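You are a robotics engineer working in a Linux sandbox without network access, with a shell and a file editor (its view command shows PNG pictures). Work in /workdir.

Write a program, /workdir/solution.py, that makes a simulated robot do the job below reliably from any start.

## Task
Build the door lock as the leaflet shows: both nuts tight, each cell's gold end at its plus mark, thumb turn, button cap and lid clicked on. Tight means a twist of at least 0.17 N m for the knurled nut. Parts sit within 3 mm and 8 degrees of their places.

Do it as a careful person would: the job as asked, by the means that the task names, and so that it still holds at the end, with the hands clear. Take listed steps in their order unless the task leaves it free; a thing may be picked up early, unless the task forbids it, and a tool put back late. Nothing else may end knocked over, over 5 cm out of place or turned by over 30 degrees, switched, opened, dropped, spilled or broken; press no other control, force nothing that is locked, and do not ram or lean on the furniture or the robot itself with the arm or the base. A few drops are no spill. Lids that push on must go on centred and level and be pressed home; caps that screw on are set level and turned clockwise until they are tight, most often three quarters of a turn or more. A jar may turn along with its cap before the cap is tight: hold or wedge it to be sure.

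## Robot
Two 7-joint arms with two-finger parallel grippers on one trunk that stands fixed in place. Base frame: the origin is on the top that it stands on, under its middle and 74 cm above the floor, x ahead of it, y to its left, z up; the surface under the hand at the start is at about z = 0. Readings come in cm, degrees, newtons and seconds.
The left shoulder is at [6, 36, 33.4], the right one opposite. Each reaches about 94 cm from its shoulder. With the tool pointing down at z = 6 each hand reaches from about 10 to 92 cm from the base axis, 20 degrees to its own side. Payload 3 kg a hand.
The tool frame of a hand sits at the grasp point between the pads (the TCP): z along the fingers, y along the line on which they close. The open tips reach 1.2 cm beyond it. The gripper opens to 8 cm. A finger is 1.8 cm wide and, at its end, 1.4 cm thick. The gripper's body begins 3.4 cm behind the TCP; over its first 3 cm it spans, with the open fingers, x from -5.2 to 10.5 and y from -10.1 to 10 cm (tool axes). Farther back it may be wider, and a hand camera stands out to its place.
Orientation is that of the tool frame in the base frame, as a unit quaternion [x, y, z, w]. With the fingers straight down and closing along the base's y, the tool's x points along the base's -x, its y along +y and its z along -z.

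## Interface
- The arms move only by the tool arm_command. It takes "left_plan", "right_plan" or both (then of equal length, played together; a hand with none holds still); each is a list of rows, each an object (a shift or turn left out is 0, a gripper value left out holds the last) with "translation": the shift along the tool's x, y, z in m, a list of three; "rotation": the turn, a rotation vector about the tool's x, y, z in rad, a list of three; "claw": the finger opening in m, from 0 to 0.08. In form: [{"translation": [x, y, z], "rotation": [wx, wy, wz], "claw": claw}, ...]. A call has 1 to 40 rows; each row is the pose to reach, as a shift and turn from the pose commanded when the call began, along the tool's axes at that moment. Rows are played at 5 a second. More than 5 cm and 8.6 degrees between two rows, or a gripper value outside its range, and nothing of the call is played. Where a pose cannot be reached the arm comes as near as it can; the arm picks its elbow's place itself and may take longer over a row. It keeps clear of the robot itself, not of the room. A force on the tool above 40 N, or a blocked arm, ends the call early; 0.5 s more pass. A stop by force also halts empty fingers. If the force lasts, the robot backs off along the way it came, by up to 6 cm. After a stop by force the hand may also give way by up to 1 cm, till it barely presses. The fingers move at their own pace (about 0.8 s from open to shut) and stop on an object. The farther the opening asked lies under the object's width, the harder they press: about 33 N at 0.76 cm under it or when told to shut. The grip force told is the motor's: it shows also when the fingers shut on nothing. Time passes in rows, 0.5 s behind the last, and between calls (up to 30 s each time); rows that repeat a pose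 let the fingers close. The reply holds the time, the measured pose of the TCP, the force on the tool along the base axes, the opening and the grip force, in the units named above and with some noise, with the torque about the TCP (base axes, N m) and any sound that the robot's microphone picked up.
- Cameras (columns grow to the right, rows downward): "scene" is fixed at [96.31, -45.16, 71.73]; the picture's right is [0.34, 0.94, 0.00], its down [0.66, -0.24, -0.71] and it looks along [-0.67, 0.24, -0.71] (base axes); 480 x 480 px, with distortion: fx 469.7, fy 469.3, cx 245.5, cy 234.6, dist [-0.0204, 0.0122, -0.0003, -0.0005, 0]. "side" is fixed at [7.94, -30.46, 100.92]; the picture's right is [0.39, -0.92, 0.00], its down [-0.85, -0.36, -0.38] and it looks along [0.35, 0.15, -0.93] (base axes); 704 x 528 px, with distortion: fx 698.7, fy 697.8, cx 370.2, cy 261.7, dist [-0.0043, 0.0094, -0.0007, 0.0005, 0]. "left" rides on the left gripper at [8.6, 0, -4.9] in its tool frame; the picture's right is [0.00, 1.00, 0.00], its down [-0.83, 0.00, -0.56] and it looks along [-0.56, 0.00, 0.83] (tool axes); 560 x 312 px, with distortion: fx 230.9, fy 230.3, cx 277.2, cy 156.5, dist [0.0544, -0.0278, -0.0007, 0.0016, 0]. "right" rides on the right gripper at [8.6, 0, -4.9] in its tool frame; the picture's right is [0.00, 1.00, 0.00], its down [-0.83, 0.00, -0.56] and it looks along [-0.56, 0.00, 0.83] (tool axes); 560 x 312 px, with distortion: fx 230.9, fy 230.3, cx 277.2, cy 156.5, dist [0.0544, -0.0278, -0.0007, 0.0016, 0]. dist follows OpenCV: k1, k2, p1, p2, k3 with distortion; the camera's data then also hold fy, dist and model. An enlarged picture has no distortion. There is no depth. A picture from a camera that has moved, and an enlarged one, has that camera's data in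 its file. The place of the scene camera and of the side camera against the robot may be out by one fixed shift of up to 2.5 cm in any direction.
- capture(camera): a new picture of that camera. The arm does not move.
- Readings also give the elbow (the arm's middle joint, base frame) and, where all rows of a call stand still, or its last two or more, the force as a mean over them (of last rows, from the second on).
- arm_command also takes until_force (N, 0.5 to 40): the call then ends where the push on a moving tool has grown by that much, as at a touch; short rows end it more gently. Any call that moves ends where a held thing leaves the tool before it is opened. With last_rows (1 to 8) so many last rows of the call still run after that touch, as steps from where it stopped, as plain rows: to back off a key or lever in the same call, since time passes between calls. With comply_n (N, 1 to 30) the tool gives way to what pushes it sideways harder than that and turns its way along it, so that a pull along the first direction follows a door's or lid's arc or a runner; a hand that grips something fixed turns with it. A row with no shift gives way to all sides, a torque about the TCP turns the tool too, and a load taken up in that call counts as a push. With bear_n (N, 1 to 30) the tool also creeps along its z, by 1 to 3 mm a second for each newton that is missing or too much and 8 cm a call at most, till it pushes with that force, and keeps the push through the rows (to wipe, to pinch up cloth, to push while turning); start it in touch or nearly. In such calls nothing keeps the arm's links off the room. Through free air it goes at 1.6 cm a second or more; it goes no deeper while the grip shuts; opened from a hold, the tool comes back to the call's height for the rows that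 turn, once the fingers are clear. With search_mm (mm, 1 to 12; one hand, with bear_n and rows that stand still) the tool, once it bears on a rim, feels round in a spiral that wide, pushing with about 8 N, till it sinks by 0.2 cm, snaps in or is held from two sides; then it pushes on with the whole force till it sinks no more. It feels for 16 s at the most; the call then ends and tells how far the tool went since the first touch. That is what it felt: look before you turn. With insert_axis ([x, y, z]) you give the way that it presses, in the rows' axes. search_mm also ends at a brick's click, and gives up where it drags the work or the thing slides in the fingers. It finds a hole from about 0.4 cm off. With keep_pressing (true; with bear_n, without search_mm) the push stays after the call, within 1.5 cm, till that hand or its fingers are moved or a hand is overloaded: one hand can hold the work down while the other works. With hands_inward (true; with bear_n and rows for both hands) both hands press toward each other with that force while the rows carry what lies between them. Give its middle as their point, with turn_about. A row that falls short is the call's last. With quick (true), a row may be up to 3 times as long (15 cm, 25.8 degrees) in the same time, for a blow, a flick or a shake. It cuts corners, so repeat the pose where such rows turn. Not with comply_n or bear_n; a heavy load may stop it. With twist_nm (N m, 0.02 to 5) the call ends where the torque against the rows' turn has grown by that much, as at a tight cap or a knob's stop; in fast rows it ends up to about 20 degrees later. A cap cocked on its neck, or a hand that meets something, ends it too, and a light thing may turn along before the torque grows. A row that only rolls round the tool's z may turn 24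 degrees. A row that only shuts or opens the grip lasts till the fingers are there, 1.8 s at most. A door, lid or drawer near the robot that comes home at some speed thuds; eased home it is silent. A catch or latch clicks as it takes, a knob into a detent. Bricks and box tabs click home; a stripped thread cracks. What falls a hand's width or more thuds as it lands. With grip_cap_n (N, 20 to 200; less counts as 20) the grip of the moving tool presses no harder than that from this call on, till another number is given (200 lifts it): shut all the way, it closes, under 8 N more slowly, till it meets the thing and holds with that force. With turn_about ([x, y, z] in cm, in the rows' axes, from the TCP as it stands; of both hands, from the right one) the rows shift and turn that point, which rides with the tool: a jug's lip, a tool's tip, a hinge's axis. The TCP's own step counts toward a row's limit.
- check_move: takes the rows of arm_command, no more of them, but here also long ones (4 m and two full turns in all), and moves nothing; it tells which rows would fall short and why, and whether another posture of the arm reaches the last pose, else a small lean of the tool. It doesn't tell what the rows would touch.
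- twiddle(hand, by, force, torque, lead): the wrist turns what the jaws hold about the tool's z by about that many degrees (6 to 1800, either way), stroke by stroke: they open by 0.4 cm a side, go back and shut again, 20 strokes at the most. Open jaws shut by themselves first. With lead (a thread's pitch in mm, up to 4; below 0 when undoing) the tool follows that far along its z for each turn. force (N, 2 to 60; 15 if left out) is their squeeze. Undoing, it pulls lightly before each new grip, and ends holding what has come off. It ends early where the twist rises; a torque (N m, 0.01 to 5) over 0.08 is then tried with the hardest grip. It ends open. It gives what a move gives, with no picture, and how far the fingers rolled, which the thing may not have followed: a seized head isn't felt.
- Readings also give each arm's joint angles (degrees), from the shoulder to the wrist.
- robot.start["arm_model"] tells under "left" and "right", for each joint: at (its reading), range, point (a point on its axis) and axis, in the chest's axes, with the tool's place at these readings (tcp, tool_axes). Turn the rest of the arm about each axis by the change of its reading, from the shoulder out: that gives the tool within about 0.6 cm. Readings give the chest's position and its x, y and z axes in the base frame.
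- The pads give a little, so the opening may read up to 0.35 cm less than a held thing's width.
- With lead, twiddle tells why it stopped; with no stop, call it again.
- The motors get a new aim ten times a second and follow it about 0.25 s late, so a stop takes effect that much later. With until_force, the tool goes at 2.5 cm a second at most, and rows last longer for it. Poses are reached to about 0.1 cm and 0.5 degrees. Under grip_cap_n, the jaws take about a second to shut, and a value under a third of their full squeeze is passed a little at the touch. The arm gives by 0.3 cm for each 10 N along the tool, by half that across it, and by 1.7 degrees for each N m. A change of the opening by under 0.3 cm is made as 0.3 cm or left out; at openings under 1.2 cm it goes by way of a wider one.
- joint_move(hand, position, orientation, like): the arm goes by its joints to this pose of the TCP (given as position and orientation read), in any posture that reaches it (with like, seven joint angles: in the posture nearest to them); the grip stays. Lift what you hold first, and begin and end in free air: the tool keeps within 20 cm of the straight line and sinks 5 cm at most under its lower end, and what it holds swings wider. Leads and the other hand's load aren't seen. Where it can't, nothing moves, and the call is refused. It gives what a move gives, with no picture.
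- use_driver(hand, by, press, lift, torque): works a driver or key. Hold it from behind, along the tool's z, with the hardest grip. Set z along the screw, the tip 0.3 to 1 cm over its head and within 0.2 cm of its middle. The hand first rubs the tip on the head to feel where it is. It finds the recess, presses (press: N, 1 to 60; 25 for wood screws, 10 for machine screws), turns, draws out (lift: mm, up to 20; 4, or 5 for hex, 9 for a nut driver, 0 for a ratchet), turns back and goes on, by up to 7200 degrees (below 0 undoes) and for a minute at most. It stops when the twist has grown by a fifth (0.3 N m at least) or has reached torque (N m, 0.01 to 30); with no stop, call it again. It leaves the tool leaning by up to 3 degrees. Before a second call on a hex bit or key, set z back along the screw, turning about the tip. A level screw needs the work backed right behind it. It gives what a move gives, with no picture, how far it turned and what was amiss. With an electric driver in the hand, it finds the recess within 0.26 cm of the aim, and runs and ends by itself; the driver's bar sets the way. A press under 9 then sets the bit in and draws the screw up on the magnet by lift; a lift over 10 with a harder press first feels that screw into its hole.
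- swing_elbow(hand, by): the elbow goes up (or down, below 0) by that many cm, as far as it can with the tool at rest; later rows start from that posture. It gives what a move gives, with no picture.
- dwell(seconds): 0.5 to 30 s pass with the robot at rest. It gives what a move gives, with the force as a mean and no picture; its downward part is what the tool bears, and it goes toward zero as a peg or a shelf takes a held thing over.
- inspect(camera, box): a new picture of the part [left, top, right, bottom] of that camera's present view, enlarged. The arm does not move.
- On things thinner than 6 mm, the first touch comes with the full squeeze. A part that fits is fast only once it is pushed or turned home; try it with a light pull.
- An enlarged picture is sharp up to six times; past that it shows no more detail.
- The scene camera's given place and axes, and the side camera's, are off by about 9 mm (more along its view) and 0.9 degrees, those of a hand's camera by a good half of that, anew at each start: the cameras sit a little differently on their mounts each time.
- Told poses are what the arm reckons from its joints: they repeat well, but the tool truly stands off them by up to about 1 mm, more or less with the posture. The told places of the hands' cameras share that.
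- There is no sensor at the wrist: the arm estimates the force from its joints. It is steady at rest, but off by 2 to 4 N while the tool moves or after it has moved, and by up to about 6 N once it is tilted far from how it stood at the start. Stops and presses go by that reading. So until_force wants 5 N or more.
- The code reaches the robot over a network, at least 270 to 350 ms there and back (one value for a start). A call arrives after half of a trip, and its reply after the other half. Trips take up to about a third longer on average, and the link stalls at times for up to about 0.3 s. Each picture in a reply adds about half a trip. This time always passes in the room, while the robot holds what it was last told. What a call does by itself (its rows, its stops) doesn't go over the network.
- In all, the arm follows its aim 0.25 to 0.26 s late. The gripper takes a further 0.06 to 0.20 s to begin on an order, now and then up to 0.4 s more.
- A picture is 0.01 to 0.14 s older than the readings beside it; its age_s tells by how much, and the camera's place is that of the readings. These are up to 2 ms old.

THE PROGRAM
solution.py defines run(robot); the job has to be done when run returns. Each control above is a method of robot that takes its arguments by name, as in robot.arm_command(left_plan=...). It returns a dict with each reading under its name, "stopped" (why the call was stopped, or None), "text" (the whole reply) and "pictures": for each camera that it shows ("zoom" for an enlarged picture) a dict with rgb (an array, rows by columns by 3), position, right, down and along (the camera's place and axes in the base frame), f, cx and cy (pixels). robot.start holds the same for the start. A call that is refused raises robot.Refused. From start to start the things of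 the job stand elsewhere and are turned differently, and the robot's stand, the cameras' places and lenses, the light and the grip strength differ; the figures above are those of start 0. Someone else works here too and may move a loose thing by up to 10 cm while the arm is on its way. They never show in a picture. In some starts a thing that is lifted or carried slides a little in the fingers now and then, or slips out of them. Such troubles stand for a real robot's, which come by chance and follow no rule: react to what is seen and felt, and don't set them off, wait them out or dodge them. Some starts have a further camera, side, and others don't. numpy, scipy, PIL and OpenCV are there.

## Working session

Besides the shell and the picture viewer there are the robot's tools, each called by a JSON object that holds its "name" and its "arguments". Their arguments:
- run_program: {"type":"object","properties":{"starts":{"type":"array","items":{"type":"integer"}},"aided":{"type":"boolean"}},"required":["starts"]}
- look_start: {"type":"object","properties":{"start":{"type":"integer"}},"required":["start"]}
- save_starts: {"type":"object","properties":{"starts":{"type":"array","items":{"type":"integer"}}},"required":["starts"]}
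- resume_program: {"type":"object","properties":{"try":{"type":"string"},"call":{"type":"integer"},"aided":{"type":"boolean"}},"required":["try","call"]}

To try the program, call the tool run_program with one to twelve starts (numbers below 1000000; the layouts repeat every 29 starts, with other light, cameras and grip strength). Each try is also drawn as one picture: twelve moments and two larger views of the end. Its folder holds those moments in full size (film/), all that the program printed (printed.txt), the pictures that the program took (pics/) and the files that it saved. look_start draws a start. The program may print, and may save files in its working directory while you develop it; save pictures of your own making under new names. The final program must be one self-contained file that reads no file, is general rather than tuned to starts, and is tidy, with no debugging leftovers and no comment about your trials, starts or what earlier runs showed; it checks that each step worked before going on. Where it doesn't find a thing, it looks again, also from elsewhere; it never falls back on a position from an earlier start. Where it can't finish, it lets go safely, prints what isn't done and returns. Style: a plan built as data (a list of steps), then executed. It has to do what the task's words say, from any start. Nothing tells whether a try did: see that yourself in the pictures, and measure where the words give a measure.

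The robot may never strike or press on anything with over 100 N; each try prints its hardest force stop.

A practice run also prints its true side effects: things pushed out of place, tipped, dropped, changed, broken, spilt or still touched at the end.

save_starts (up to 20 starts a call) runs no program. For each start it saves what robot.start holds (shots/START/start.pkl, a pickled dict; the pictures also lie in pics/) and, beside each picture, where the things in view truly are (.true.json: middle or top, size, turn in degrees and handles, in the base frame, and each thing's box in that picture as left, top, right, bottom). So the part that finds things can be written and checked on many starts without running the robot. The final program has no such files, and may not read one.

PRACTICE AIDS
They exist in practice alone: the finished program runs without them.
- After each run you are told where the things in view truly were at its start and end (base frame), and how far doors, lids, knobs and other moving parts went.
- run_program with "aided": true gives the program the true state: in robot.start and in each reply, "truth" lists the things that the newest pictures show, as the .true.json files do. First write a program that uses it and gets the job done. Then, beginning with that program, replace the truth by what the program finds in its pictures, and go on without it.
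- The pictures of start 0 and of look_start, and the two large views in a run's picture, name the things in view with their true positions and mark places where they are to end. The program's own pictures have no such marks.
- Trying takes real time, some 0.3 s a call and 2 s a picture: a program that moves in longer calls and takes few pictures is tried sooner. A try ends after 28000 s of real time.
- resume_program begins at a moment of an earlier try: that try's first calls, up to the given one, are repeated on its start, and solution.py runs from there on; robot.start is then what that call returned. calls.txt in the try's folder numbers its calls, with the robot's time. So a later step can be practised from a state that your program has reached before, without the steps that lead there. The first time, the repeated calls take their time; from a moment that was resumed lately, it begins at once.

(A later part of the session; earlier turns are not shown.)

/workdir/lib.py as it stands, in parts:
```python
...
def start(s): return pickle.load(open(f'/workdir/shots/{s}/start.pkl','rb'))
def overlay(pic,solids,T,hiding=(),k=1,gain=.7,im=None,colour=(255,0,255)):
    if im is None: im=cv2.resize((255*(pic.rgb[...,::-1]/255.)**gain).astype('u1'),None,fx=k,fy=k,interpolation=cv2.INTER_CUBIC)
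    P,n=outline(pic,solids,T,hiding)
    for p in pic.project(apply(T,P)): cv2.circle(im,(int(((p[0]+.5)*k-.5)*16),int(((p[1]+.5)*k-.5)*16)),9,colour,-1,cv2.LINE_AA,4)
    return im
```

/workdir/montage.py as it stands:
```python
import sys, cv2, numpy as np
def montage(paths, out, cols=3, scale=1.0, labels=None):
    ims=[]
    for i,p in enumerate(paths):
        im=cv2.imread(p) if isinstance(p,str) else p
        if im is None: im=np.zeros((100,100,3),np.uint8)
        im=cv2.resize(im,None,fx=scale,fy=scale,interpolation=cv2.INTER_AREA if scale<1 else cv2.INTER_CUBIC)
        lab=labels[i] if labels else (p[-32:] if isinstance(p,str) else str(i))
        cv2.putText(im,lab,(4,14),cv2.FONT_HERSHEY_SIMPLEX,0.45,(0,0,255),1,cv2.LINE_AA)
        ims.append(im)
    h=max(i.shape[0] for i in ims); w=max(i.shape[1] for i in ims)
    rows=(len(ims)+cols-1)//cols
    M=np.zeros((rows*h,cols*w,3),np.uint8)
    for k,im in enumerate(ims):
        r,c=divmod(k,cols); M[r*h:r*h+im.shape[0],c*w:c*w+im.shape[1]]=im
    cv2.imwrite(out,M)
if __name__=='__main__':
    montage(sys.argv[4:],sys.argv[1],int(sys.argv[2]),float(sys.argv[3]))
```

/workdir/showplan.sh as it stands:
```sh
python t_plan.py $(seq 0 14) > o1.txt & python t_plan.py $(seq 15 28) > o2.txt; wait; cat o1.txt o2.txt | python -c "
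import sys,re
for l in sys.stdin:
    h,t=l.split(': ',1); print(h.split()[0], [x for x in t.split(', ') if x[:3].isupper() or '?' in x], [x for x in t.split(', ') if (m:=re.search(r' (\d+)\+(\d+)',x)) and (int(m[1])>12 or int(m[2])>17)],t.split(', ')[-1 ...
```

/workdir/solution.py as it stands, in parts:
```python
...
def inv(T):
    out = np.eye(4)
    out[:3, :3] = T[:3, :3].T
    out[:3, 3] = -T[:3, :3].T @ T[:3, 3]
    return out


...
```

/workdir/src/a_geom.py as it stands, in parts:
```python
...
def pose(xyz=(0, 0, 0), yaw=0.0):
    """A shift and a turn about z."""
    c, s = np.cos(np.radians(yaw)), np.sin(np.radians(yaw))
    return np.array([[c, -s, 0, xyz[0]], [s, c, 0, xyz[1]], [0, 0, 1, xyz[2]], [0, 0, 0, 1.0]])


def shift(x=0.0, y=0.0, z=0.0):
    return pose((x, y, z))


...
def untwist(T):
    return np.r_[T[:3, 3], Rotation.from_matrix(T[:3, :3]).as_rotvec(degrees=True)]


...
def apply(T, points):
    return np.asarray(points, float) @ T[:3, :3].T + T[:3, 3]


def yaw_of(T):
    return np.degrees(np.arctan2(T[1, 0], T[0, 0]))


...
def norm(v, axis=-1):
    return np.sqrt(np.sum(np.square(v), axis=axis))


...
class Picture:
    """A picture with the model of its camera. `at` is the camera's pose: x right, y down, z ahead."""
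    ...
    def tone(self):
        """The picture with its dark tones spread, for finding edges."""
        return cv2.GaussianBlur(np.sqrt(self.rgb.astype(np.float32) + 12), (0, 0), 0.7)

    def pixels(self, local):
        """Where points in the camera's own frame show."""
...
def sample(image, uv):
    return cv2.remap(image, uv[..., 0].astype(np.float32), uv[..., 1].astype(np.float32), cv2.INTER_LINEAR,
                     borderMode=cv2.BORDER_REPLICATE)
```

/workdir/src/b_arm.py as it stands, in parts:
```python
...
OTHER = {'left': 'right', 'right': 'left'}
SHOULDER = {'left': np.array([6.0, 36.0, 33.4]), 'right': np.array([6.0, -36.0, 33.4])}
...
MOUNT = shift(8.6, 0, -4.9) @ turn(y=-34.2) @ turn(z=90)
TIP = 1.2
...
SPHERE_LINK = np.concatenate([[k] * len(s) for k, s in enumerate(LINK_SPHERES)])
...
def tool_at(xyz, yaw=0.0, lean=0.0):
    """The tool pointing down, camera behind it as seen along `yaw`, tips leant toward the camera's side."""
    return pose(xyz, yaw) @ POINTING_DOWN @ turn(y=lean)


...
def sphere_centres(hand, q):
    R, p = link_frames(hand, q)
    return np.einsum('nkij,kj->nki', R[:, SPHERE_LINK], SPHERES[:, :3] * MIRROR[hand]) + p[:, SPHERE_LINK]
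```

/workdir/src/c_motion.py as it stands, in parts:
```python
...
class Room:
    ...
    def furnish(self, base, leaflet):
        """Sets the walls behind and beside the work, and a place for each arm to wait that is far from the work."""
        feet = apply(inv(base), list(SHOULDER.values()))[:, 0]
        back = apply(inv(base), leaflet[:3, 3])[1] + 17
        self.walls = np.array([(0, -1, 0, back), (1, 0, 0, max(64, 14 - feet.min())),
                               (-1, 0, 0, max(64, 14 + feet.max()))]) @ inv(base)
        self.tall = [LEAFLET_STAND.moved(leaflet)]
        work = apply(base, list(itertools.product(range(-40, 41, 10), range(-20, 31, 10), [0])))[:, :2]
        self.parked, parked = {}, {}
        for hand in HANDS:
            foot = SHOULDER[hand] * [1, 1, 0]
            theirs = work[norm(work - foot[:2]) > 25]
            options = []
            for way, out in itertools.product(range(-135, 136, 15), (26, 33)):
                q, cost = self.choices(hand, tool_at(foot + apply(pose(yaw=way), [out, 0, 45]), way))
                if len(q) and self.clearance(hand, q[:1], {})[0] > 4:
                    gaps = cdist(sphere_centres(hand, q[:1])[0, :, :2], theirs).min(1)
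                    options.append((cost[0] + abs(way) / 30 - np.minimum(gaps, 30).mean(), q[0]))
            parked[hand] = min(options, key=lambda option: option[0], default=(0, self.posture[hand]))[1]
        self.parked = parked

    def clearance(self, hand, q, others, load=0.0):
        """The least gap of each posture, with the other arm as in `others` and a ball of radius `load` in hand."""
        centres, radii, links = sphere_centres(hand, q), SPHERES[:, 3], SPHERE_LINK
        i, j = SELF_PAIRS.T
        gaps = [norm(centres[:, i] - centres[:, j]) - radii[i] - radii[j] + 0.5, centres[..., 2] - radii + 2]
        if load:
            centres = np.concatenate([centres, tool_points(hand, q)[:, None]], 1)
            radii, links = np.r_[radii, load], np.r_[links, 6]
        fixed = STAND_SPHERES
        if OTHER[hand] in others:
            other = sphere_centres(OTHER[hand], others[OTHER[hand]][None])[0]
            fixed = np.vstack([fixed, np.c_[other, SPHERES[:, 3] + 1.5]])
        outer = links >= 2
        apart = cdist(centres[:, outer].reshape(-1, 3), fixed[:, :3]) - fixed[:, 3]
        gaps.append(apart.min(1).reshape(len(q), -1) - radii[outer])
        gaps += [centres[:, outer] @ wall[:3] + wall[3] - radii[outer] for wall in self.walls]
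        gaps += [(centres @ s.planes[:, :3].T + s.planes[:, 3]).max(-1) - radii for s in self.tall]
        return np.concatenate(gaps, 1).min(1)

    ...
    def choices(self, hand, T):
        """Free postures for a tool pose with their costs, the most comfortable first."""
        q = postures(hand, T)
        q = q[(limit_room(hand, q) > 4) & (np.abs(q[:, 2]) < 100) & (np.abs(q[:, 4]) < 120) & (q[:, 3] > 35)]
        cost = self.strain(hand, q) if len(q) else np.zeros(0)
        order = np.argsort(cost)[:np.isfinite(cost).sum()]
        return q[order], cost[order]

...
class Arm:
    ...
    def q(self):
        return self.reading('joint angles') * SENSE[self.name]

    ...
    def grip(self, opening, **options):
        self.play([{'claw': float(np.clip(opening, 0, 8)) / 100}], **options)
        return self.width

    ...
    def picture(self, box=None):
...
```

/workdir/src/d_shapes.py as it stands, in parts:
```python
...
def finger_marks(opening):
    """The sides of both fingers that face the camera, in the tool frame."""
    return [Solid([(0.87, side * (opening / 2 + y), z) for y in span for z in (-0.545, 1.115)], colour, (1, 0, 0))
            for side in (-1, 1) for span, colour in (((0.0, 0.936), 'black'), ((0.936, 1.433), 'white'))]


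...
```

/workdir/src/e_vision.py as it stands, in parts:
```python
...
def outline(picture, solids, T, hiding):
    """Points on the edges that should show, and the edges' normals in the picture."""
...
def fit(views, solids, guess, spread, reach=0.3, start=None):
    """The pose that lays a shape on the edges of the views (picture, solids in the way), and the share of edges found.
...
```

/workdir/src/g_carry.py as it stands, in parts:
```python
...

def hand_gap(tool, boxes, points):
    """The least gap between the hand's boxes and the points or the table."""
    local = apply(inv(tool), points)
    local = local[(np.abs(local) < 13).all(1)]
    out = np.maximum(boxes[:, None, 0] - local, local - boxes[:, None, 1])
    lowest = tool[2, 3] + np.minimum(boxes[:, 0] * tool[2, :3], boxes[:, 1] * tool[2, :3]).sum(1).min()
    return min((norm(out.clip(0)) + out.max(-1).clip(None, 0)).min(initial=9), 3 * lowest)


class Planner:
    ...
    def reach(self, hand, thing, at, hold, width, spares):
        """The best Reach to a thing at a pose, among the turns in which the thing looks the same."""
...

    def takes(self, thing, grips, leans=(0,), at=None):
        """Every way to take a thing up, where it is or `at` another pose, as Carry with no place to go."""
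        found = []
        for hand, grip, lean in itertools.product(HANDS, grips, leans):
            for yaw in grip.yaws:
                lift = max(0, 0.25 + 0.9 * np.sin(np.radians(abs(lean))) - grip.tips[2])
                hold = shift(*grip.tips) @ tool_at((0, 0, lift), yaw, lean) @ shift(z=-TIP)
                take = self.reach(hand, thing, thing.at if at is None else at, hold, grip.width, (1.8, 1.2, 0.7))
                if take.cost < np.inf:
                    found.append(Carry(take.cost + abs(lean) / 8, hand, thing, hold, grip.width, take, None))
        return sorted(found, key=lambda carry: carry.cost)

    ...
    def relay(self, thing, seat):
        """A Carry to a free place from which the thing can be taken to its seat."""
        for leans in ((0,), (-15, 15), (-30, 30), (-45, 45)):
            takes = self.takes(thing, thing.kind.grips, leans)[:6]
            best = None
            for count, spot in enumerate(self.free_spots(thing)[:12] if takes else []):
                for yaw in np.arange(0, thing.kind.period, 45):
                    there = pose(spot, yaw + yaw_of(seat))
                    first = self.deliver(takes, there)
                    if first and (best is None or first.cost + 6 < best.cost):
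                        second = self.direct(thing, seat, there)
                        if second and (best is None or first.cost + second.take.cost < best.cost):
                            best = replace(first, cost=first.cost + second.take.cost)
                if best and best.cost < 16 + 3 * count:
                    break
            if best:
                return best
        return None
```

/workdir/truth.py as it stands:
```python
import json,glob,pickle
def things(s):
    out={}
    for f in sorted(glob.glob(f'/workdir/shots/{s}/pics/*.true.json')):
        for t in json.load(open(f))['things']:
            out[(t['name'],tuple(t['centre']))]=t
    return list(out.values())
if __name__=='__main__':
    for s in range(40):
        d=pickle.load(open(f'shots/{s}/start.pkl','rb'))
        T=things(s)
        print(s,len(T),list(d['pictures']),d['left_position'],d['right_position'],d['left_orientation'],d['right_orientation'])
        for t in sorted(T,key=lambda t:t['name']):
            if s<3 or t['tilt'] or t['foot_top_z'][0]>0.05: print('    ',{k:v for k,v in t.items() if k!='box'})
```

```bash
cd /workdir; python - <<'EOF'
s=open('/workdir/src/c_motion.py').read()
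s=s.replace("itertools.product(range(-135, 136, 15), (26, 33))","itertools.product(range(-135, 136, 15), (30, 40, 50))")
s=s.replace('''                    gaps = cdist(sphere_centres(hand, q[:1])[0, :, :2], theirs).min(1)
                    options.append((cost[0] + abs(way) / 30 - np.minimum(gaps, 30).mean(), q[0]))''','''                    gaps = cdist(sphere_centres(hand, q[:1])[0, SPHERE_LINK >= 2, :2], theirs).min(1)
                    options.append((cost[0] + abs(way) / 30 - min(gaps.min(), 27), q[0]))''')
open('/workdir/src/c_motion.py','w').write(s)
s=open('/workdir/src/g_carry.py').read()
s=s.replace('''    def takes(self, thing, grips, leans=(0,), at=None):''','''    def takes(self, thing, grips, slants=((0, 0),), at=None):''')
s=s.replace("for hand, grip, lean in itertools.product(HANDS, grips, leans):","for hand, grip, (lean, aside) in itertools.product(HANDS, grips, slants):")
s=s.replace("tool_at((0, 0, lift), yaw, lean) @ shift(z=-TIP)","pose(yaw=yaw) @ tool_at((aside, 0, lift), 0, lean) @ shift(z=-TIP)")
s=s.replace("take.cost + abs(lean) / 8,","take.cost + abs(lean) / 8 + 4 * abs(aside),")
s=s.replace('''        for leans in ((0,), (-15, 15), (-30, 30), (-45, 45)):
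            takes = self.takes(thing, thing.kind.grips, leans)[:6]''','''        for aside, lean in itertools.product((0, 0.45), (0, 15, 30, 45)):
            takes = self.takes(thing, thing.kind.grips, set(itertools.product((lean, -lean), (aside, -aside))))[:6]''')
s=s.replace('''        """A Carry to a free place from which the thing can be taken to its seat."""
''','''        """A Carry to a free place from which the thing can be taken to its seat."""
        if not any(self.reach(hand, thing, seat, holding(thing.kind.grips[0], yaw), thing.kind.grips[0].width, (0.5,)).cost < np.inf
                   for hand in HANDS for yaw in thing.kind.grips[0].yaws):
            return None
''')
s=s.replace('''                lift = max(0, 0.25 + 0.9 * np.sin(np.radians(abs(lean))) - grip.tips[2])
                hold = shift(*grip.tips) @ pose(yaw=yaw) @ tool_at((aside, 0, lift), 0, lean) @ shift(z=-TIP)
''','''                hold = holding(grip, yaw, lean, aside)
''')
s=s.replace('''def hand_gap(''','''def holding(grip, yaw, lean=0.0, aside=0.0):
    """The tool's pose in a part's frame."""
    lift = max(0, 0.25 + 0.9 * np.sin(np.radians(abs(lean))) - grip.tips[2])
    return pose(grip.tips, yaw) @ tool_at((aside, 0, lift), 0, lean) @ shift(z=-TIP)


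def hand_gap(''')
open('/workdir/src/g_carry.py','w').write(s)
EOF
python t_plan.py 9 10 11 22 > o1.txt & python t_plan.py 4 6 18 19 0 8 > o2.txt; wait; cat o1.txt o2.txt
python - <<'EOF'
from truth import things
for s,n in((4,'round buzzer'),(6,'round buzzer'),(18,'round buzzer'),(20,'small gear'),(14,'worm motor')): print([t for t in things(s) if t['name']==n])
EOF
```

```text
9 [ 26. -19.] -90.0 [[35.0, 28.0, 45.0], [-14.0, -71.0, 45.0]] 0.1: cell l 2+12, cell l 5+14, cell l 6+12, CELL [-6. 10.] l 7 w1.4 lean0 0s, BUZZER [  1. -13.] l 9 w1.4 lean15 1s, BOLT [22.  2.] l 12 w2.0 lean15 0s, board l 2+4, MOTOR [-27. -10.] r 12 w5.0 lean0 0s, large l 7+4, small l 3+5, COVER [40. 16.] r 6 w4.2 lean0 1s, NUT [28. -6.] r 18 w2.4 lean30 1s, NUT [22. 12.] r 12 w2.4 lean0 1s, BUTTON CAP [16. -6.] r 23 w1.9 lean45 4s, THUMB TURN [17. 21.] r 11 w3.4 lean0 0s, lid l 2+2, 14.1
10 [ 26. -19.] -90.0 [[35.0, 28.0, 45.0], [-14.0, -71.0, 45.0]] 0.1: cell l 3+12, cell l 3+12, cell l 5+12, CELL [-18.  20.] l 8 w1.4 lean0 0s, buzzer ?, BOLT [21. -0.] l 15 w6.4 lean15 0s, BOARD [-25.  26.] l 9 w1.9 lean0 0s, motor l 3+6, LARGE GEAR [-32.  -5.] r 6 w1.7 lean0 1s, small l 4+3, COVER [41. 17.] r 6 w4.2 lean0 1s, nut l 3+2, NUT [35.  5.] r 14 w2.4 lean0 1s, BUTTON CAP [18. 13.] r 11 w1.9 lean0 1s, THUMB TURN [23. 16.] r 8 w3.4 lean0 0s, lid l 2+2, 9.1
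11 [ 25. -19.] -90.0 [[35.0, 28.0, 45.0], [-14.0, -71.0, 45.0]] 0.1: cell l 2+12, cell l 5+12, CELL [-20.  22.] r 10 w1.4 lean0 0s, CELL [-5. 22.] l 17 w5.0 lean15 1s, buzze l 3+8, BOLT [  2. -15.] l 13 w6.4 lean15 0s, board l 3+3, MOTOR [-15.  -3.] r 9 w5.0 lean0 0s, LARGE GEAR [-45.   4.] r 8 w1.7 lean0 1s, small l 4+5, COVER [33. 28.] r 6 w4.2 lean0 1s, NUT [20. -6.] l 15 w2.4 lean15 2s, NUT [32. 11.] r 9 w2.4 lean0 1s, butto l 2+3, THUMB TURN [19. 23.] r 15 w0.9 lean15 0s, lid l 2+2, 10.3
22 [ 26. -19.] -90.0 [[35.0, 28.0, 45.0], [-14.0, -71.0, 45.0]] 0.1: cell l 2+12, cell l 3+14, cell l 7+12, cell l 4+14, BUZZER [20. 19.] r 7 w1.4 lean0 1s, BOLT [  5. -21.] l 19 w6.4 lean15 0s, board l 3+3, motor l 5+5, LARGE GEAR [ 7. -9.] l 11 w1.7 lean15 2s, small l 3+5, COVER [36. 10.] r 7 w4.2 lean0 1s, nut l 3+2, NUT [ 39. -13.] r 17 w2.4 lean15 1s, butto l 2+3, THUMB TURN [25. 17.] r 8 w0.9 lean0 0s, lid l 4+2, 8.9
4 [ 31. -17.] -45.0 [[31.0, -7.0, 45.0], [-19.0, -79.0, 45.0]] 0.1: cell l 6+12, cell r 6+22, CELL [-11.  10.] l 9 w1.4 lean0 1s, CELL [-18.  21.] l 13 w1.4 lean0 1s, BUZZER [ 9. -8.] l 13 w1.4 lean0 4s, bolt l 7+10, board l 7+2, MOTOR [-27.   2.] l 16 w1.8 lean15 0s, large l 6+4, small l 3+5, cover r 1+6, nut l 2+2, nut l 4+2, butto l 4+3, thumb l 4+2, lid l 2+2, 11.3
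6 [ 31. -17.] -45.0 [[31.0, -7.0, 45.0], [-19.0, -79.0, 45.0]] 0.1: cell l 3+12, cell l 6+12, cell l 7+12, CELL [-12.  22.] l 18 w5.0 lean15 1s, BUZZER [ 3. -8.] l 13 w1.4 lean0 4s, bolt l 9+10, BOARD [-20. -10.] l 14 w1.9 lean0 0s, motor l 7+5, large l 3+4, small r 4+11, cover r 1+6, nut l 2+2, nut l 2+2, butto l 4+3, thumb l 2+2, lid l 5+2, 10.4
18 [40. 25.] -135.0 [[6.0, 86.0, 45.0], [31.0, 7.0, 45.0]] 0.1: cell l 2+13, cell r 2+12, cell r 2+12, CELL [-22.  20.] l 14 w1.4 lean0 0s, BUZZER [14.  5.] r 12 w1.4 lean0 4s, BOLT [ -2. -16.] r 15 w6.4 lean15 1s, board l 2+10, motor l 2+11, large l 2+7, small r 3+4, cover r 3+2, nut r 2+2, nut r 3+2, butto r 2+3, thumb r 2+3, lid r 3+2, 11.3
19 [ 31. -16.] -45.0 [[31.0, -7.0, 45.0], [-19.0, -79.0, 45.0]] 0.1: cell l 9+12, cell l 9+12, CELL [-13.  11.] l 11 w1.4 lean0 1s, CELL [-9. 11.] l 8 w1.4 lean0 1s, buzze l 5+7, BOLT [21. 20.] l 9 w6.4 lean0 0s, BOARD [-33.   8.] r 15 w1.9 lean0 0s, MOTOR [-29.  -2.] None, large l 2+4, small l 3+5, cover r 1+6, nut r 2+9, nut r 2+5, butto l 2+3, THUMB TURN [15.  8.] l 11 w3.4 lean0 0s, lid l 2+2, 7.6
0 [ 31. -16.] -45.0 [[31.0, -7.0, 45.0], [-19.0, -79.0, 45.0]] 0.1: cell l 2+12, cell l 7+12, cell l 8+12, cell l 9+12, buzze l 2+7, bolt l 3+10, board l 5+2, MOTOR [-30.  -0.] l 25 w1.8 lean45 0s, large l 5+4, small r 10+11, cover r 2+6, nut r 2+9, nut r 2+6, butto r 2+14, thumb l 2+2, lid l 5+2, 5.6
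8 [40. 26.] -135.0 [[6.0, 86.0, 45.0], [31.0, 7.0, 45.0]] 0.1: cell l 2+13, cell l 5+13, cell l 5+14, CELL [-7. 20.] r 12 w1.4 lean0 1s, buzze r 2+7, bolt r 2+10, board l 2+9, MOTOR [  3. -19.] r 16 w1.8 lean15 0s, large l 2+7, small l 18+13, cover r 2+2, nut r 2+2, nut r 9+2, butto r 4+3, thumb r 2+3, lid r 2+2, 6.6
[{'name': 'round buzzer', 'centre': [32.1, -28.9, 0.7], 'size': [1.4, 1.4, 1.3], 'yaw': 165.0, 'tilt': 0, 'foot_top_z': [0.0, 1.3], 'box': [438, 298, 449, 309]}]
[{'name': 'round buzzer', 'centre': [27.4, -24.6, 0.7], 'size': [1.4, 1.4, 1.3], 'yaw': 161.0, 'tilt': 0, 'foot_top_z': [0.0, 1.3], 'box': [366, 337, 374, 346]}]
[{'name': 'round buzzer', 'centre': [33.0, 11.9, 0.7], 'size': [1.4, 1.4, 1.3], 'yaw': -72.0, 'tilt': 0, 'foot_top_z': [0.0, 1.3], 'box': [401, 343, 410, 354]}]
[{'name': 'small gear', 'centre': [34.9, -8.0, 0.8], 'size': [2.0, 2.0, 1.6], 'yaw': -180.0, 'tilt': 0, 'foot_top_z': [0.0, 1.6], 'box': [332, 280, 347, 295]}]
[{'name': 'worm motor', 'centre': [25.9, -23.2, 0.9], 'size': [5.0, 1.8, 1.7], 'yaw': -46.0, 'tilt': 0, 'foot_top_z': [0.0, 1.7], 'box': [388, 317, 416, 337]}]
```

```bash
cd /workdir; python - <<'EOF'
s=open('/workdir/src/c_motion.py').read()
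a=s.index("        work = apply(base, list(itertools.product(range(-40"); b=s.index("    def clearance(self")
s=s[:a]+'''        places = [*itertools.product(range(-40, 41, 16), range(-20, 21, 10)), *itertools.product((-9, 0, 9), (-4, 4))]
        tools = [base @ tool_at((x, y, 5), yaw) for x, y in places for yaw in range(0, 360, 90)]
        self.parked = {}
        self.parked = {hand: self.waiting_posture(hand, tools) for hand in HANDS}

    def waiting_posture(self, hand, tools):
        """The posture that is least in the way of the other arm at these tool poses."""
        theirs = np.vstack([self.choices(OTHER[hand], T)[0][:1] for T in tools])
        centres = sphere_centres(OTHER[hand], theirs)
        options = [(np.inf, self.posture[hand])]
        for way, (out, height) in itertools.product(range(-135, 136, 15), ((30, 50), (40, 45), (50, 45))):
            q, cost = self.choices(hand, tool_at(SHOULDER[hand] * [1, 1, 0] + apply(pose(yaw=way), [out, 0, height]), way))
            if len(q) and self.clearance(hand, q[:1], {})[0] > 4:
                gaps = cdist(centres.reshape(-1, 3), sphere_centres(hand, q[:1])[0]).reshape(len(theirs), -1).min(1)
                options.append((cost[0] + abs(way) / 45 + 8 * np.clip(26 - gaps, 0, 14).mean(), q[0]))
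        return min(options, key=lambda option: option[0])[1]

'''+s[b:]
open('/workdir/src/c_motion.py','w').write(s)
EOF
sed -i "s/print(h.split()\[0\], /print(h[:75] if int(h.split()[0]) in (0,1,5,8,9) else h.split()[0], /; s/if x\[:3\].isupper() or '?' in x\]/if 'None' in x or 'lean3' in x or 'lean4' in x or (x[:3].isupper() and int(x.split()[-4])>17)],sum(x[:3].isupper() for x in t.split(', '))/" showplan.sh; timeout 570 bash showplan.sh
```

```text
0 [ 31. -16.] -45.0 [[6.0, 6.0, 50.0], [-7.0, -84.0, 45.0]] 0.4 ['MOTOR [-30.  -0.] l 25 w1.8 lean45 0s'] 1 [] 6.3
1 [ 31. -24.] -90.0 [[35.0, 28.0, 50.0], [-29.0, -71.0, 45.0]] 0.4 [] 5 [] 9.2
2 ['THUMB TURN [16.  0.] r 20 w0.9 lean15 1s'] 6 [] 11.1
3 [] 6 [] 9.6
4 [] 4 ['cell r 4+19'] 11.3
5 [ 35. -20.] -45.0 [[6.0, 6.0, 50.0], [-7.0, -84.0, 45.0]] 0.4 [] 2 [] 7.1
6 [] 4 [] 11.6
7 [] 3 ['cell l 14+12'] 8.0
8 [40. 26.] -135.0 [[-7.0, 84.0, 45.0], [6.0, -6.0, 50.0]] 0.4 [] 2 ['small l 18+7'] 6.9
9 [ 26. -19.] -90.0 [[35.0, 28.0, 50.0], [-14.0, -71.0, 45.0]] 0.4 ['NUT [28. -6.] r 18 w2.4 lean30 1s', 'BUTTON CAP [16. -6.] r 23 w1.9 lean45 4s'] 9 [] 15.3
10 [] 8 [] 9.9
11 [] 9 [] 11.2
12 ['BOARD [-28.  27.] None', 'MOTOR [-21.  -7.] l 19 w5.0 lean15 1s'] 5 [] 9.5
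13 ['CELL [-12.  22.] l 18 w1.4 lean15 1s', 'CELL [ 0. 22.] l 16 w5.0 lean30 1s'] 4 [] 9.0
14 [] 5 [] 7.7
15 [] 4 ['cell r 4+19'] 6.8
16 [] 3 [] 6.7
17 ['CELL [-15.   5.] r 21 w1.4 lean0 1s', 'BUTTON CAP [9. 9.] l 19 w1.9 lean15 4s'] 4 [] 10.7
18 [] 2 [] 11.3
19 ['MOTOR [-29.  -2.] None'] 5 [] 7.8
20 ['BOARD [-24.  -3.] l 21 w1.9 lean45 0s', 'SMALL GEAR [-3.  8.] l 24 w1.3 lean15 4s'] 5 [] 11.4
21 [] 3 [] 8.9
22 ['BOLT [  5. -21.] l 19 w6.4 lean15 0s'] 6 [] 10.2
23 ['CELL [-26.  -3.] l 27 w1.4 lean45 1s'] 1 [] 7.6
24 [] 4 [] 8.7
25 [] 3 [] 7.8
26 ['CELL [-16.  23.] l 23 w5.0 lean15 0s'] 5 [] 8.2
27 ['CELL [-13.  22.] l 29 w5.0 lean15 1s', 'BOARD [-37.  17.] l 18 w1.9 lean30 0s'] 6 ['bolt r 3+20'] 9.6
28 ['BUZZER [21. -7.] r 15 w1.4 lean30 2s'] 5 ['butto l 22+3'] 8.5
```

```bash
cd /workdir; cat >> src/e_vision.py <<'EOF'


# ---------------------------------------------------------------- how a hand's camera sits on its mount

def mount_by_fingers(picture, opening, mount=None):
    """The camera's offset from its told pose that lays the fingers on their edges in the picture."""
    tool, marks = picture.told @ inv(MOUNT), finger_marks(opening)
    if mount is None:
        offsets = np.array(list(itertools.product(np.arange(-1.2, 1.3, 0.1), np.arange(-1.2, 1.3, 0.1), np.arange(-2, 2.1, 0.2))))
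        picture.at = picture.told
        points, normals = outline(picture, marks, tool, [])
        uv = picture.pixels(apply(inv(MOUNT), points[::3]) - offsets[:, None])
        rise = norm(sample(picture.tone, uv + 1.5 * normals[::3]) - sample(picture.tone, uv - 1.5 * normals[::3]))
        mount = shift(*offsets[np.minimum(rise, 6).mean(1).argmax()])
    picture.at = picture.told @ mount
    seen, found = fit([(picture, [])], marks, tool, (1, 1, 1, 0.01, 0.01, 2), 0.15)
    return inv(picture.told) @ tool @ inv(seen) @ picture.at, found


def mount_by_base(picture, base):
    """The camera's offset with its tilt set right, given the pose in which it sees the level base."""
    fingers = shift(*(picture.told @ inv(MOUNT))[:3, 3])
    tilt = base @ inv(pose(base[:3, 3], yaw_of(base)))
    tilt[:3, 3] = 0
    return inv(picture.told) @ fingers @ inv(tilt) @ inv(fingers) @ picture.at
EOF
cat > t_cal.py <<'EOF'
from lib import *
ims=[];R=[]
for s in range(40):
    d=start(s)
    for h in HANDS:
        p=Picture(d['pictures'][h]); t=time.time(); m,f=mount_by_fingers(p,d[h+'_gripper_width']); R.append(np.r_[untwist(m),f])
        if f<.8 or s==1: print(s,h,untwist(m).round(2),round(f,2),round(time.time()-t,2)); p.at=p.told@m; ims.append(overlay(p,finger_marks(8),p.told@inv(MOUNT))[180:])
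R=np.array(R); print(R.std(0).round(2),R.mean(0).round(2),np.abs(R).max(0).round(2),R[:,6].min())
montage(ims[:8],'view/a.png',2,1.3)
L=pickle.load(open('runs/006_start1/log.pkl','rb')); P0=pose((30.42,-23.86,0),-90.06)
for idx in([0,3,4],[7,8,9],[12,13,15],[16,17,18],[21,22,24],[25,26,28]):
    pics=[Picture(L[i]['pic']) for i in idx]; m=None; B=P0
    for k in range(3):
        m,f=mount_by_fingers(pics[0],8.0,m)
        for p in pics: p.at=p.told@m
        B,g=fit([(p,[]) for p in pics],BASE.solids,B,(1,1,1,2,2,3),.8 if k==0 else .3)
        if k<2: m=mount_by_base(pics[0],B)
    print(untwist(m).round(3),untwist(inv(P0)@B).round(3),round(f,2),round(g,2))
EOF
python t_cal.py
```

```text
0 left [-0.13  0.22  0.21  0.   -0.28  0.42] 0.6 0.1
0 right [-0.28 -0.26  0.19  0.   -0.2   0.29] 0.75 0.06
1 left [ 0.08  0.04  0.41  0.   -0.02  0.04] 0.72 0.06
1 right [-0.24 -0.38  1.26  0.    0.17 -0.24] 0.88 0.06
2 left [-0.34 -0.12  0.97  0.    0.68 -1.01] 0.7 0.07
2 right [-0.24  0.03  0.22  0.   -0.13  0.19] 0.66 0.06
3 left [ 0.41  0.14  1.57  0.   -0.29  0.43] 0.61 0.06
3 right [ 0.03  0.   -0.12  0.   -0.16  0.24] 0.63 0.06
4 left [-0.24  0.    1.61  0.   -0.2   0.3 ] 0.63 0.06
4 right [ 0.41  0.29  0.82  0.    0.31 -0.46] 0.66 0.06
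5 left [-0.26 -0.13  0.46  0.   -0.24  0.35] 0.58 0.06
5 right [-0.03 -0.04  0.22  0.   -0.21  0.3 ] 0.73 0.06
6 left [-0.59 -0.29 -0.03  0.    0.21 -0.31] 0.57 0.09
6 right [ 0.17  0.19 -0.42  0.    0.02 -0.04] 0.66 0.06
7 left [-0.13 -0.31  0.97  0.    0.2  -0.29] 0.72 0.06
7 right [-0.22 -0.04 -0.44  0.   -0.01  0.01] 0.69 0.06
8 left [ 0.27 -0.34 -0.58  0.    0.33 -0.49] 0.78 0.06
8 right [ 0.2   0.25  1.39  0.   -0.21  0.32] 0.77 0.07
9 left [ 0.11 -0.3   0.13  0.   -0.   -0.  ] 0.66 0.07
9 right [ 0.6  -0.37  0.1   0.   -0.36  0.53] 0.74 0.06
10 left [ 0.65 -0.41 -0.09  0.    0.04 -0.06] 0.77 0.06
10 right [ 0.13  0.29  0.16  0.    0.18 -0.27] 0.67 0.06
11 left [ 0.44  0.02  0.34  0.   -0.42  0.61] 0.71 0.07
11 right [ 0.05 -0.38 -0.01  0.   -0.47  0.69] 0.7 0.06
12 left [-0.44 -0.39 -0.17  0.    0.5  -0.74] 0.5 0.07
12 right [ 0.53  0.21 -1.04  0.    0.04 -0.06] 0.62 0.06
13 left [-0.    0.07  0.27  0.   -0.12  0.18] 0.68 0.07
13 right [-0.17 -0.04  0.18  0.   -0.07  0.11] 0.69 0.06
14 left [ 0.39 -0.6   0.4   0.   -0.13  0.19] 0.66 0.06
14 right [-0.09 -0.29 -0.74  0.   -0.56  0.83] 0.67 0.05
15 left [ 0.3   0.08  0.12  0.    0.31 -0.46] 0.61 0.06
15 right [-0.34 -0.95 -0.12  0.    0.07 -0.1 ] 0.68 0.07
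16 left [-0.2   0.11  1.21  0.   -0.06  0.09] 0.67 0.06
16 right [-0.42  0.05 -0.68  0.   -0.19  0.28] 0.73 0.06
17 left [ 0.08 -0.06  0.95  0.    0.37 -0.54] 0.66 0.06
17 right [-0.44  0.28  0.08  0.   -0.02  0.03] 0.66 0.06
18 left [-0.22 -0.51  0.58  0.    0.08 -0.12] 0.78 0.06
19 left [ 0.   -0.02  0.06  0.    0.31 -0.45] 0.6 0.06
19 right [-0.31 -0.57 -0.2   0.    0.27 -0.4 ] 0.71 0.06
20 left [-0.28  0.23  0.36  0.   -0.05  0.07] 0.63 0.06
20 right [-0.55  0.01  0.2   0.    0.19 -0.28] 0.66 0.06
21 left [-0.49 -0.23 -0.19  0.    0.17 -0.25] 0.69 0.06
21 right [ 0.07  0.17  1.15  0.   -0.13  0.19] 0.67 0.06
22 left [-1.14 -1.19 -0.21  0.    0.51 -0.74] 0.5 0.06
22 right [ 0.26  0.01 -0.31  0.    0.11 -0.16] 0.68 0.06
23 left [ 0.58 -0.42 -0.34  0.   -0.28  0.41] 0.52 0.06
23 right [-0.29  0.11 -0.22  0.    0.04 -0.06] 0.71 0.06
24 left [-0.02 -0.1   0.23  0.    0.34 -0.5 ] 0.63 0.06
24 right [ 0.72 -0.34 -1.    0.   -0.01  0.01] 0.54 0.07
25 left [ 0.2  -0.01  1.06  0.    0.01 -0.01] 0.62 0.06
25 right [ 0.21  0.37 -0.13  0.    0.73 -1.07] 0.64 0.06
26 left [-0.05 -0.11  0.81  0.   -0.47  0.69] 0.68 0.07
26 right [ 0.33 -0.18  0.39  0.    0.25 -0.37] 0.69 0.06
27 left [ 0.03  0.27  0.29  0.    0.08 -0.11] 0.65 0.06
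27 right [-0.2  -0.53  0.9   0.    0.06 -0.08] 0.66 0.06
28 left [ 0.26 -0.05  1.04  0.   -0.12  0.17] 0.7 0.07
28 right [ 0.08 -0.11  0.38  0.    0.22 -0.32] 0.69 0.07
29 left [-0.48  0.11  0.38  0.   -0.07  0.11] 0.67 0.06
29 right [-0.09 -0.22 -1.05  0.   -0.16  0.23] 0.74 0.06
30 left [ 0.35 -0.64 -1.12  0.   -0.11  0.16] 0.62 0.06
30 right [ 0.01 -0.14 -0.64  0.    0.23 -0.34] 0.74 0.06
31 left [-0.59 -0.27  0.74  0.    0.31 -0.46] 0.7 0.06
31 right [ 0.16 -0.73 -0.14  0.    0.11 -0.17] 0.67 0.06
32 left [ 0.16  0.17 -0.11  0.   -0.2   0.29] 0.65 0.06
32 right [ 0.01  0.29  0.41  0.    0.2  -0.29] 0.71 0.06
33 left [-0.51 -0.2  -0.8   0.    0.19 -0.29] 0.61 0.06
33 right [-0.3   0.11  1.04  0.   -0.13  0.18] 0.63 0.06
34 left [ 0.28  0.15 -1.07  0.    0.18 -0.26] 0.59 0.06
34 right [ 0.09  0.07  0.93  0.    0.09 -0.13] 0.63 0.06
35 left [-0.11  0.09 -0.85  0.    0.39 -0.58] 0.59 0.06
35 right [ 0.42  0.19 -0.54  0.   -0.11  0.17] 0.64 0.06
36 left [ 0.26  0.04  0.7   0.    0.21 -0.31] 0.7 0.06
36 right [-0.43  0.03  0.83  0.    0.08 -0.12] 0.66 0.06
37 left [-0.33 -0.15 -0.79  0.   -0.    0.01] 0.74 0.06
37 right [ 0.55 -0.21  0.76  0.    0.49 -0.73] 0.8 0.06
38 left [ 0.44 -0.27 -1.08  0.    0.07 -0.1 ] 0.74 0.06
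38 right [ 0.49  0.11  0.06  0.   -0.51  0.75] 0.68 0.06
39 left [-1.1  -0.65 -1.   -0.   -0.13  0.19] 0.47 0.06
39 right [ 0.42  0.4   0.13  0.   -0.19  0.29] 0.69 0.06
[0.37 0.3  0.67 0.   0.26 0.38 0.07] [-0.01 -0.11  0.14  0.    0.03 -0.04  0.67] [1.14 1.19 1.61 0.   0.73 1.07 0.88] 0.46956521739130436
[-0.303 -0.4    1.264 -0.135  0.461 -0.381] [-0.021 -0.042 -0.026  0.    -0.022  0.043] 0.87 0.91
[-0.293 -0.356  1.243  0.181  0.42  -0.363] [-0.017 -0.072 -0.045 -0.003 -0.006  0.038] 0.86 0.88
[-0.339 -0.379  1.251  0.011  0.672 -0.388] [ 0.016 -0.036 -0.01  -0.003 -0.     0.093] 0.9 0.82
[-0.28  -0.418  1.276 -0.277  0.364 -0.306] [-0.053 -0.034 -0.036 -0.001 -0.     0.002] 0.77 0.84
[-0.3   -0.402  1.266 -0.15   0.455 -0.346] [ 0.019 -0.004 -0.049  0.    -0.     0.035] 0.88 0.91
[-0.271 -0.389  1.258 -0.047  0.33  -0.262] [-0.001  0.027 -0.017  0.    -0.007 -0.073] 0.78 0.89
```

View /workdir/view/a.png

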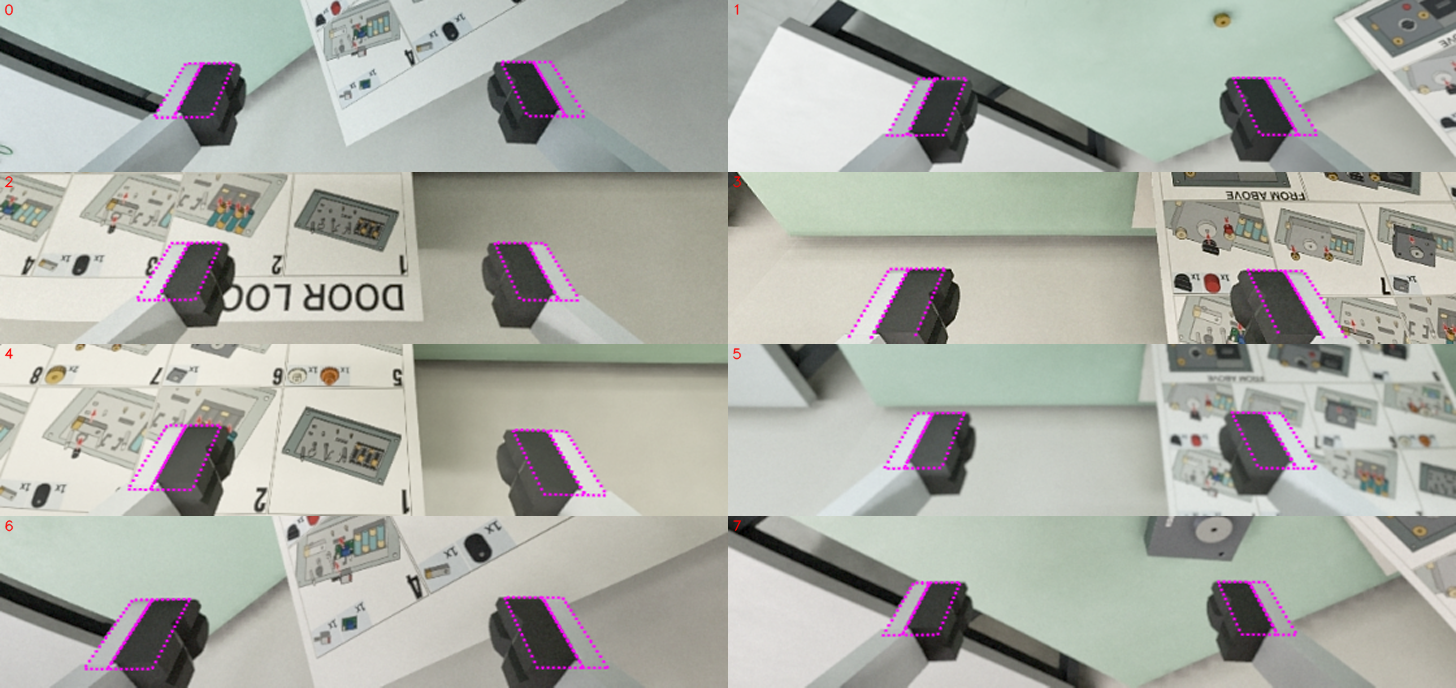

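```bash
cd /workdir; python - <<'EOF'
s=open('/workdir/src/e_vision.py').read()
a=s.index("        offsets = np.array(list(itertools.product(np.arange(-1.2"); b=s.index("    picture.at = picture.told @ mount\n    seen")
s=s[:a]+'''        offsets = np.stack(np.mgrid[-1.6:1.6:33j, -1.6:1.6:33j, -2.6:2.6:27j], -1).reshape(-1, 1, 3)
        picture.at = picture.told
        points, normals = (a[::3] for a in outline(picture, marks, tool, []))
        uv = picture.pixels(apply(inv(MOUNT), points) - offsets)
        rise = norm(sample(picture.tone, uv + 1.5 * normals) - sample(picture.tone, uv - 1.5 * normals))
        pads, backs = (picture.pixels(apply(inv(MOUNT), np.vstack([(m.points + m.points.mean(0)) / 2 for m in marks[k::2]]))
                                      - offsets) for k in (0, 1))
        contrast = sample(picture.tone[..., 1], backs).min(1) - sample(picture.tone[..., 1], pads).max(1)
        mount = shift(*offsets[(np.minimum(rise, 4).mean(1) + np.minimum(contrast, 2) / 2).argmax(), 0])
'''+s[b:]
open('/workdir/src/e_vision.py','w').write(s)
EOF
sed -i 's/if f<.8 or s==1:/if f<.58:/' t_cal.py; python t_cal.py
```

```text
5 left [-0.26 -0.13  0.46  0.   -0.24  0.35] 0.58 0.14
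6 left [-0.59 -0.29 -0.03  0.    0.21 -0.32] 0.58 0.14
[0.33 0.29 0.65 0.   0.28 0.42 0.06] [-0.01 -0.09  0.19  0.    0.03 -0.05  0.68] [0.84 0.99 1.61 0.   0.71 1.05 0.88] 0.5769230769230769
[-0.303 -0.4    1.264 -0.135  0.461 -0.381] [-0.021 -0.042 -0.026  0.    -0.022  0.043] 0.87 0.91
[-0.293 -0.356  1.243  0.181  0.42  -0.363] [-0.017 -0.072 -0.045 -0.003 -0.006  0.038] 0.86 0.88
[-0.339 -0.379  1.251  0.011  0.672 -0.388] [ 0.016 -0.036 -0.01  -0.003 -0.     0.093] 0.9 0.82
[-0.28  -0.418  1.276 -0.277  0.364 -0.306] [-0.053 -0.034 -0.036 -0.001 -0.     0.002] 0.77 0.84
[-0.3   -0.402  1.266 -0.15   0.455 -0.346] [ 0.019 -0.004 -0.049  0.    -0.     0.035] 0.88 0.91
[-0.271 -0.389  1.258 -0.047  0.33  -0.262] [-0.001  0.027 -0.017  0.    -0.007 -0.073] 0.78 0.89
```

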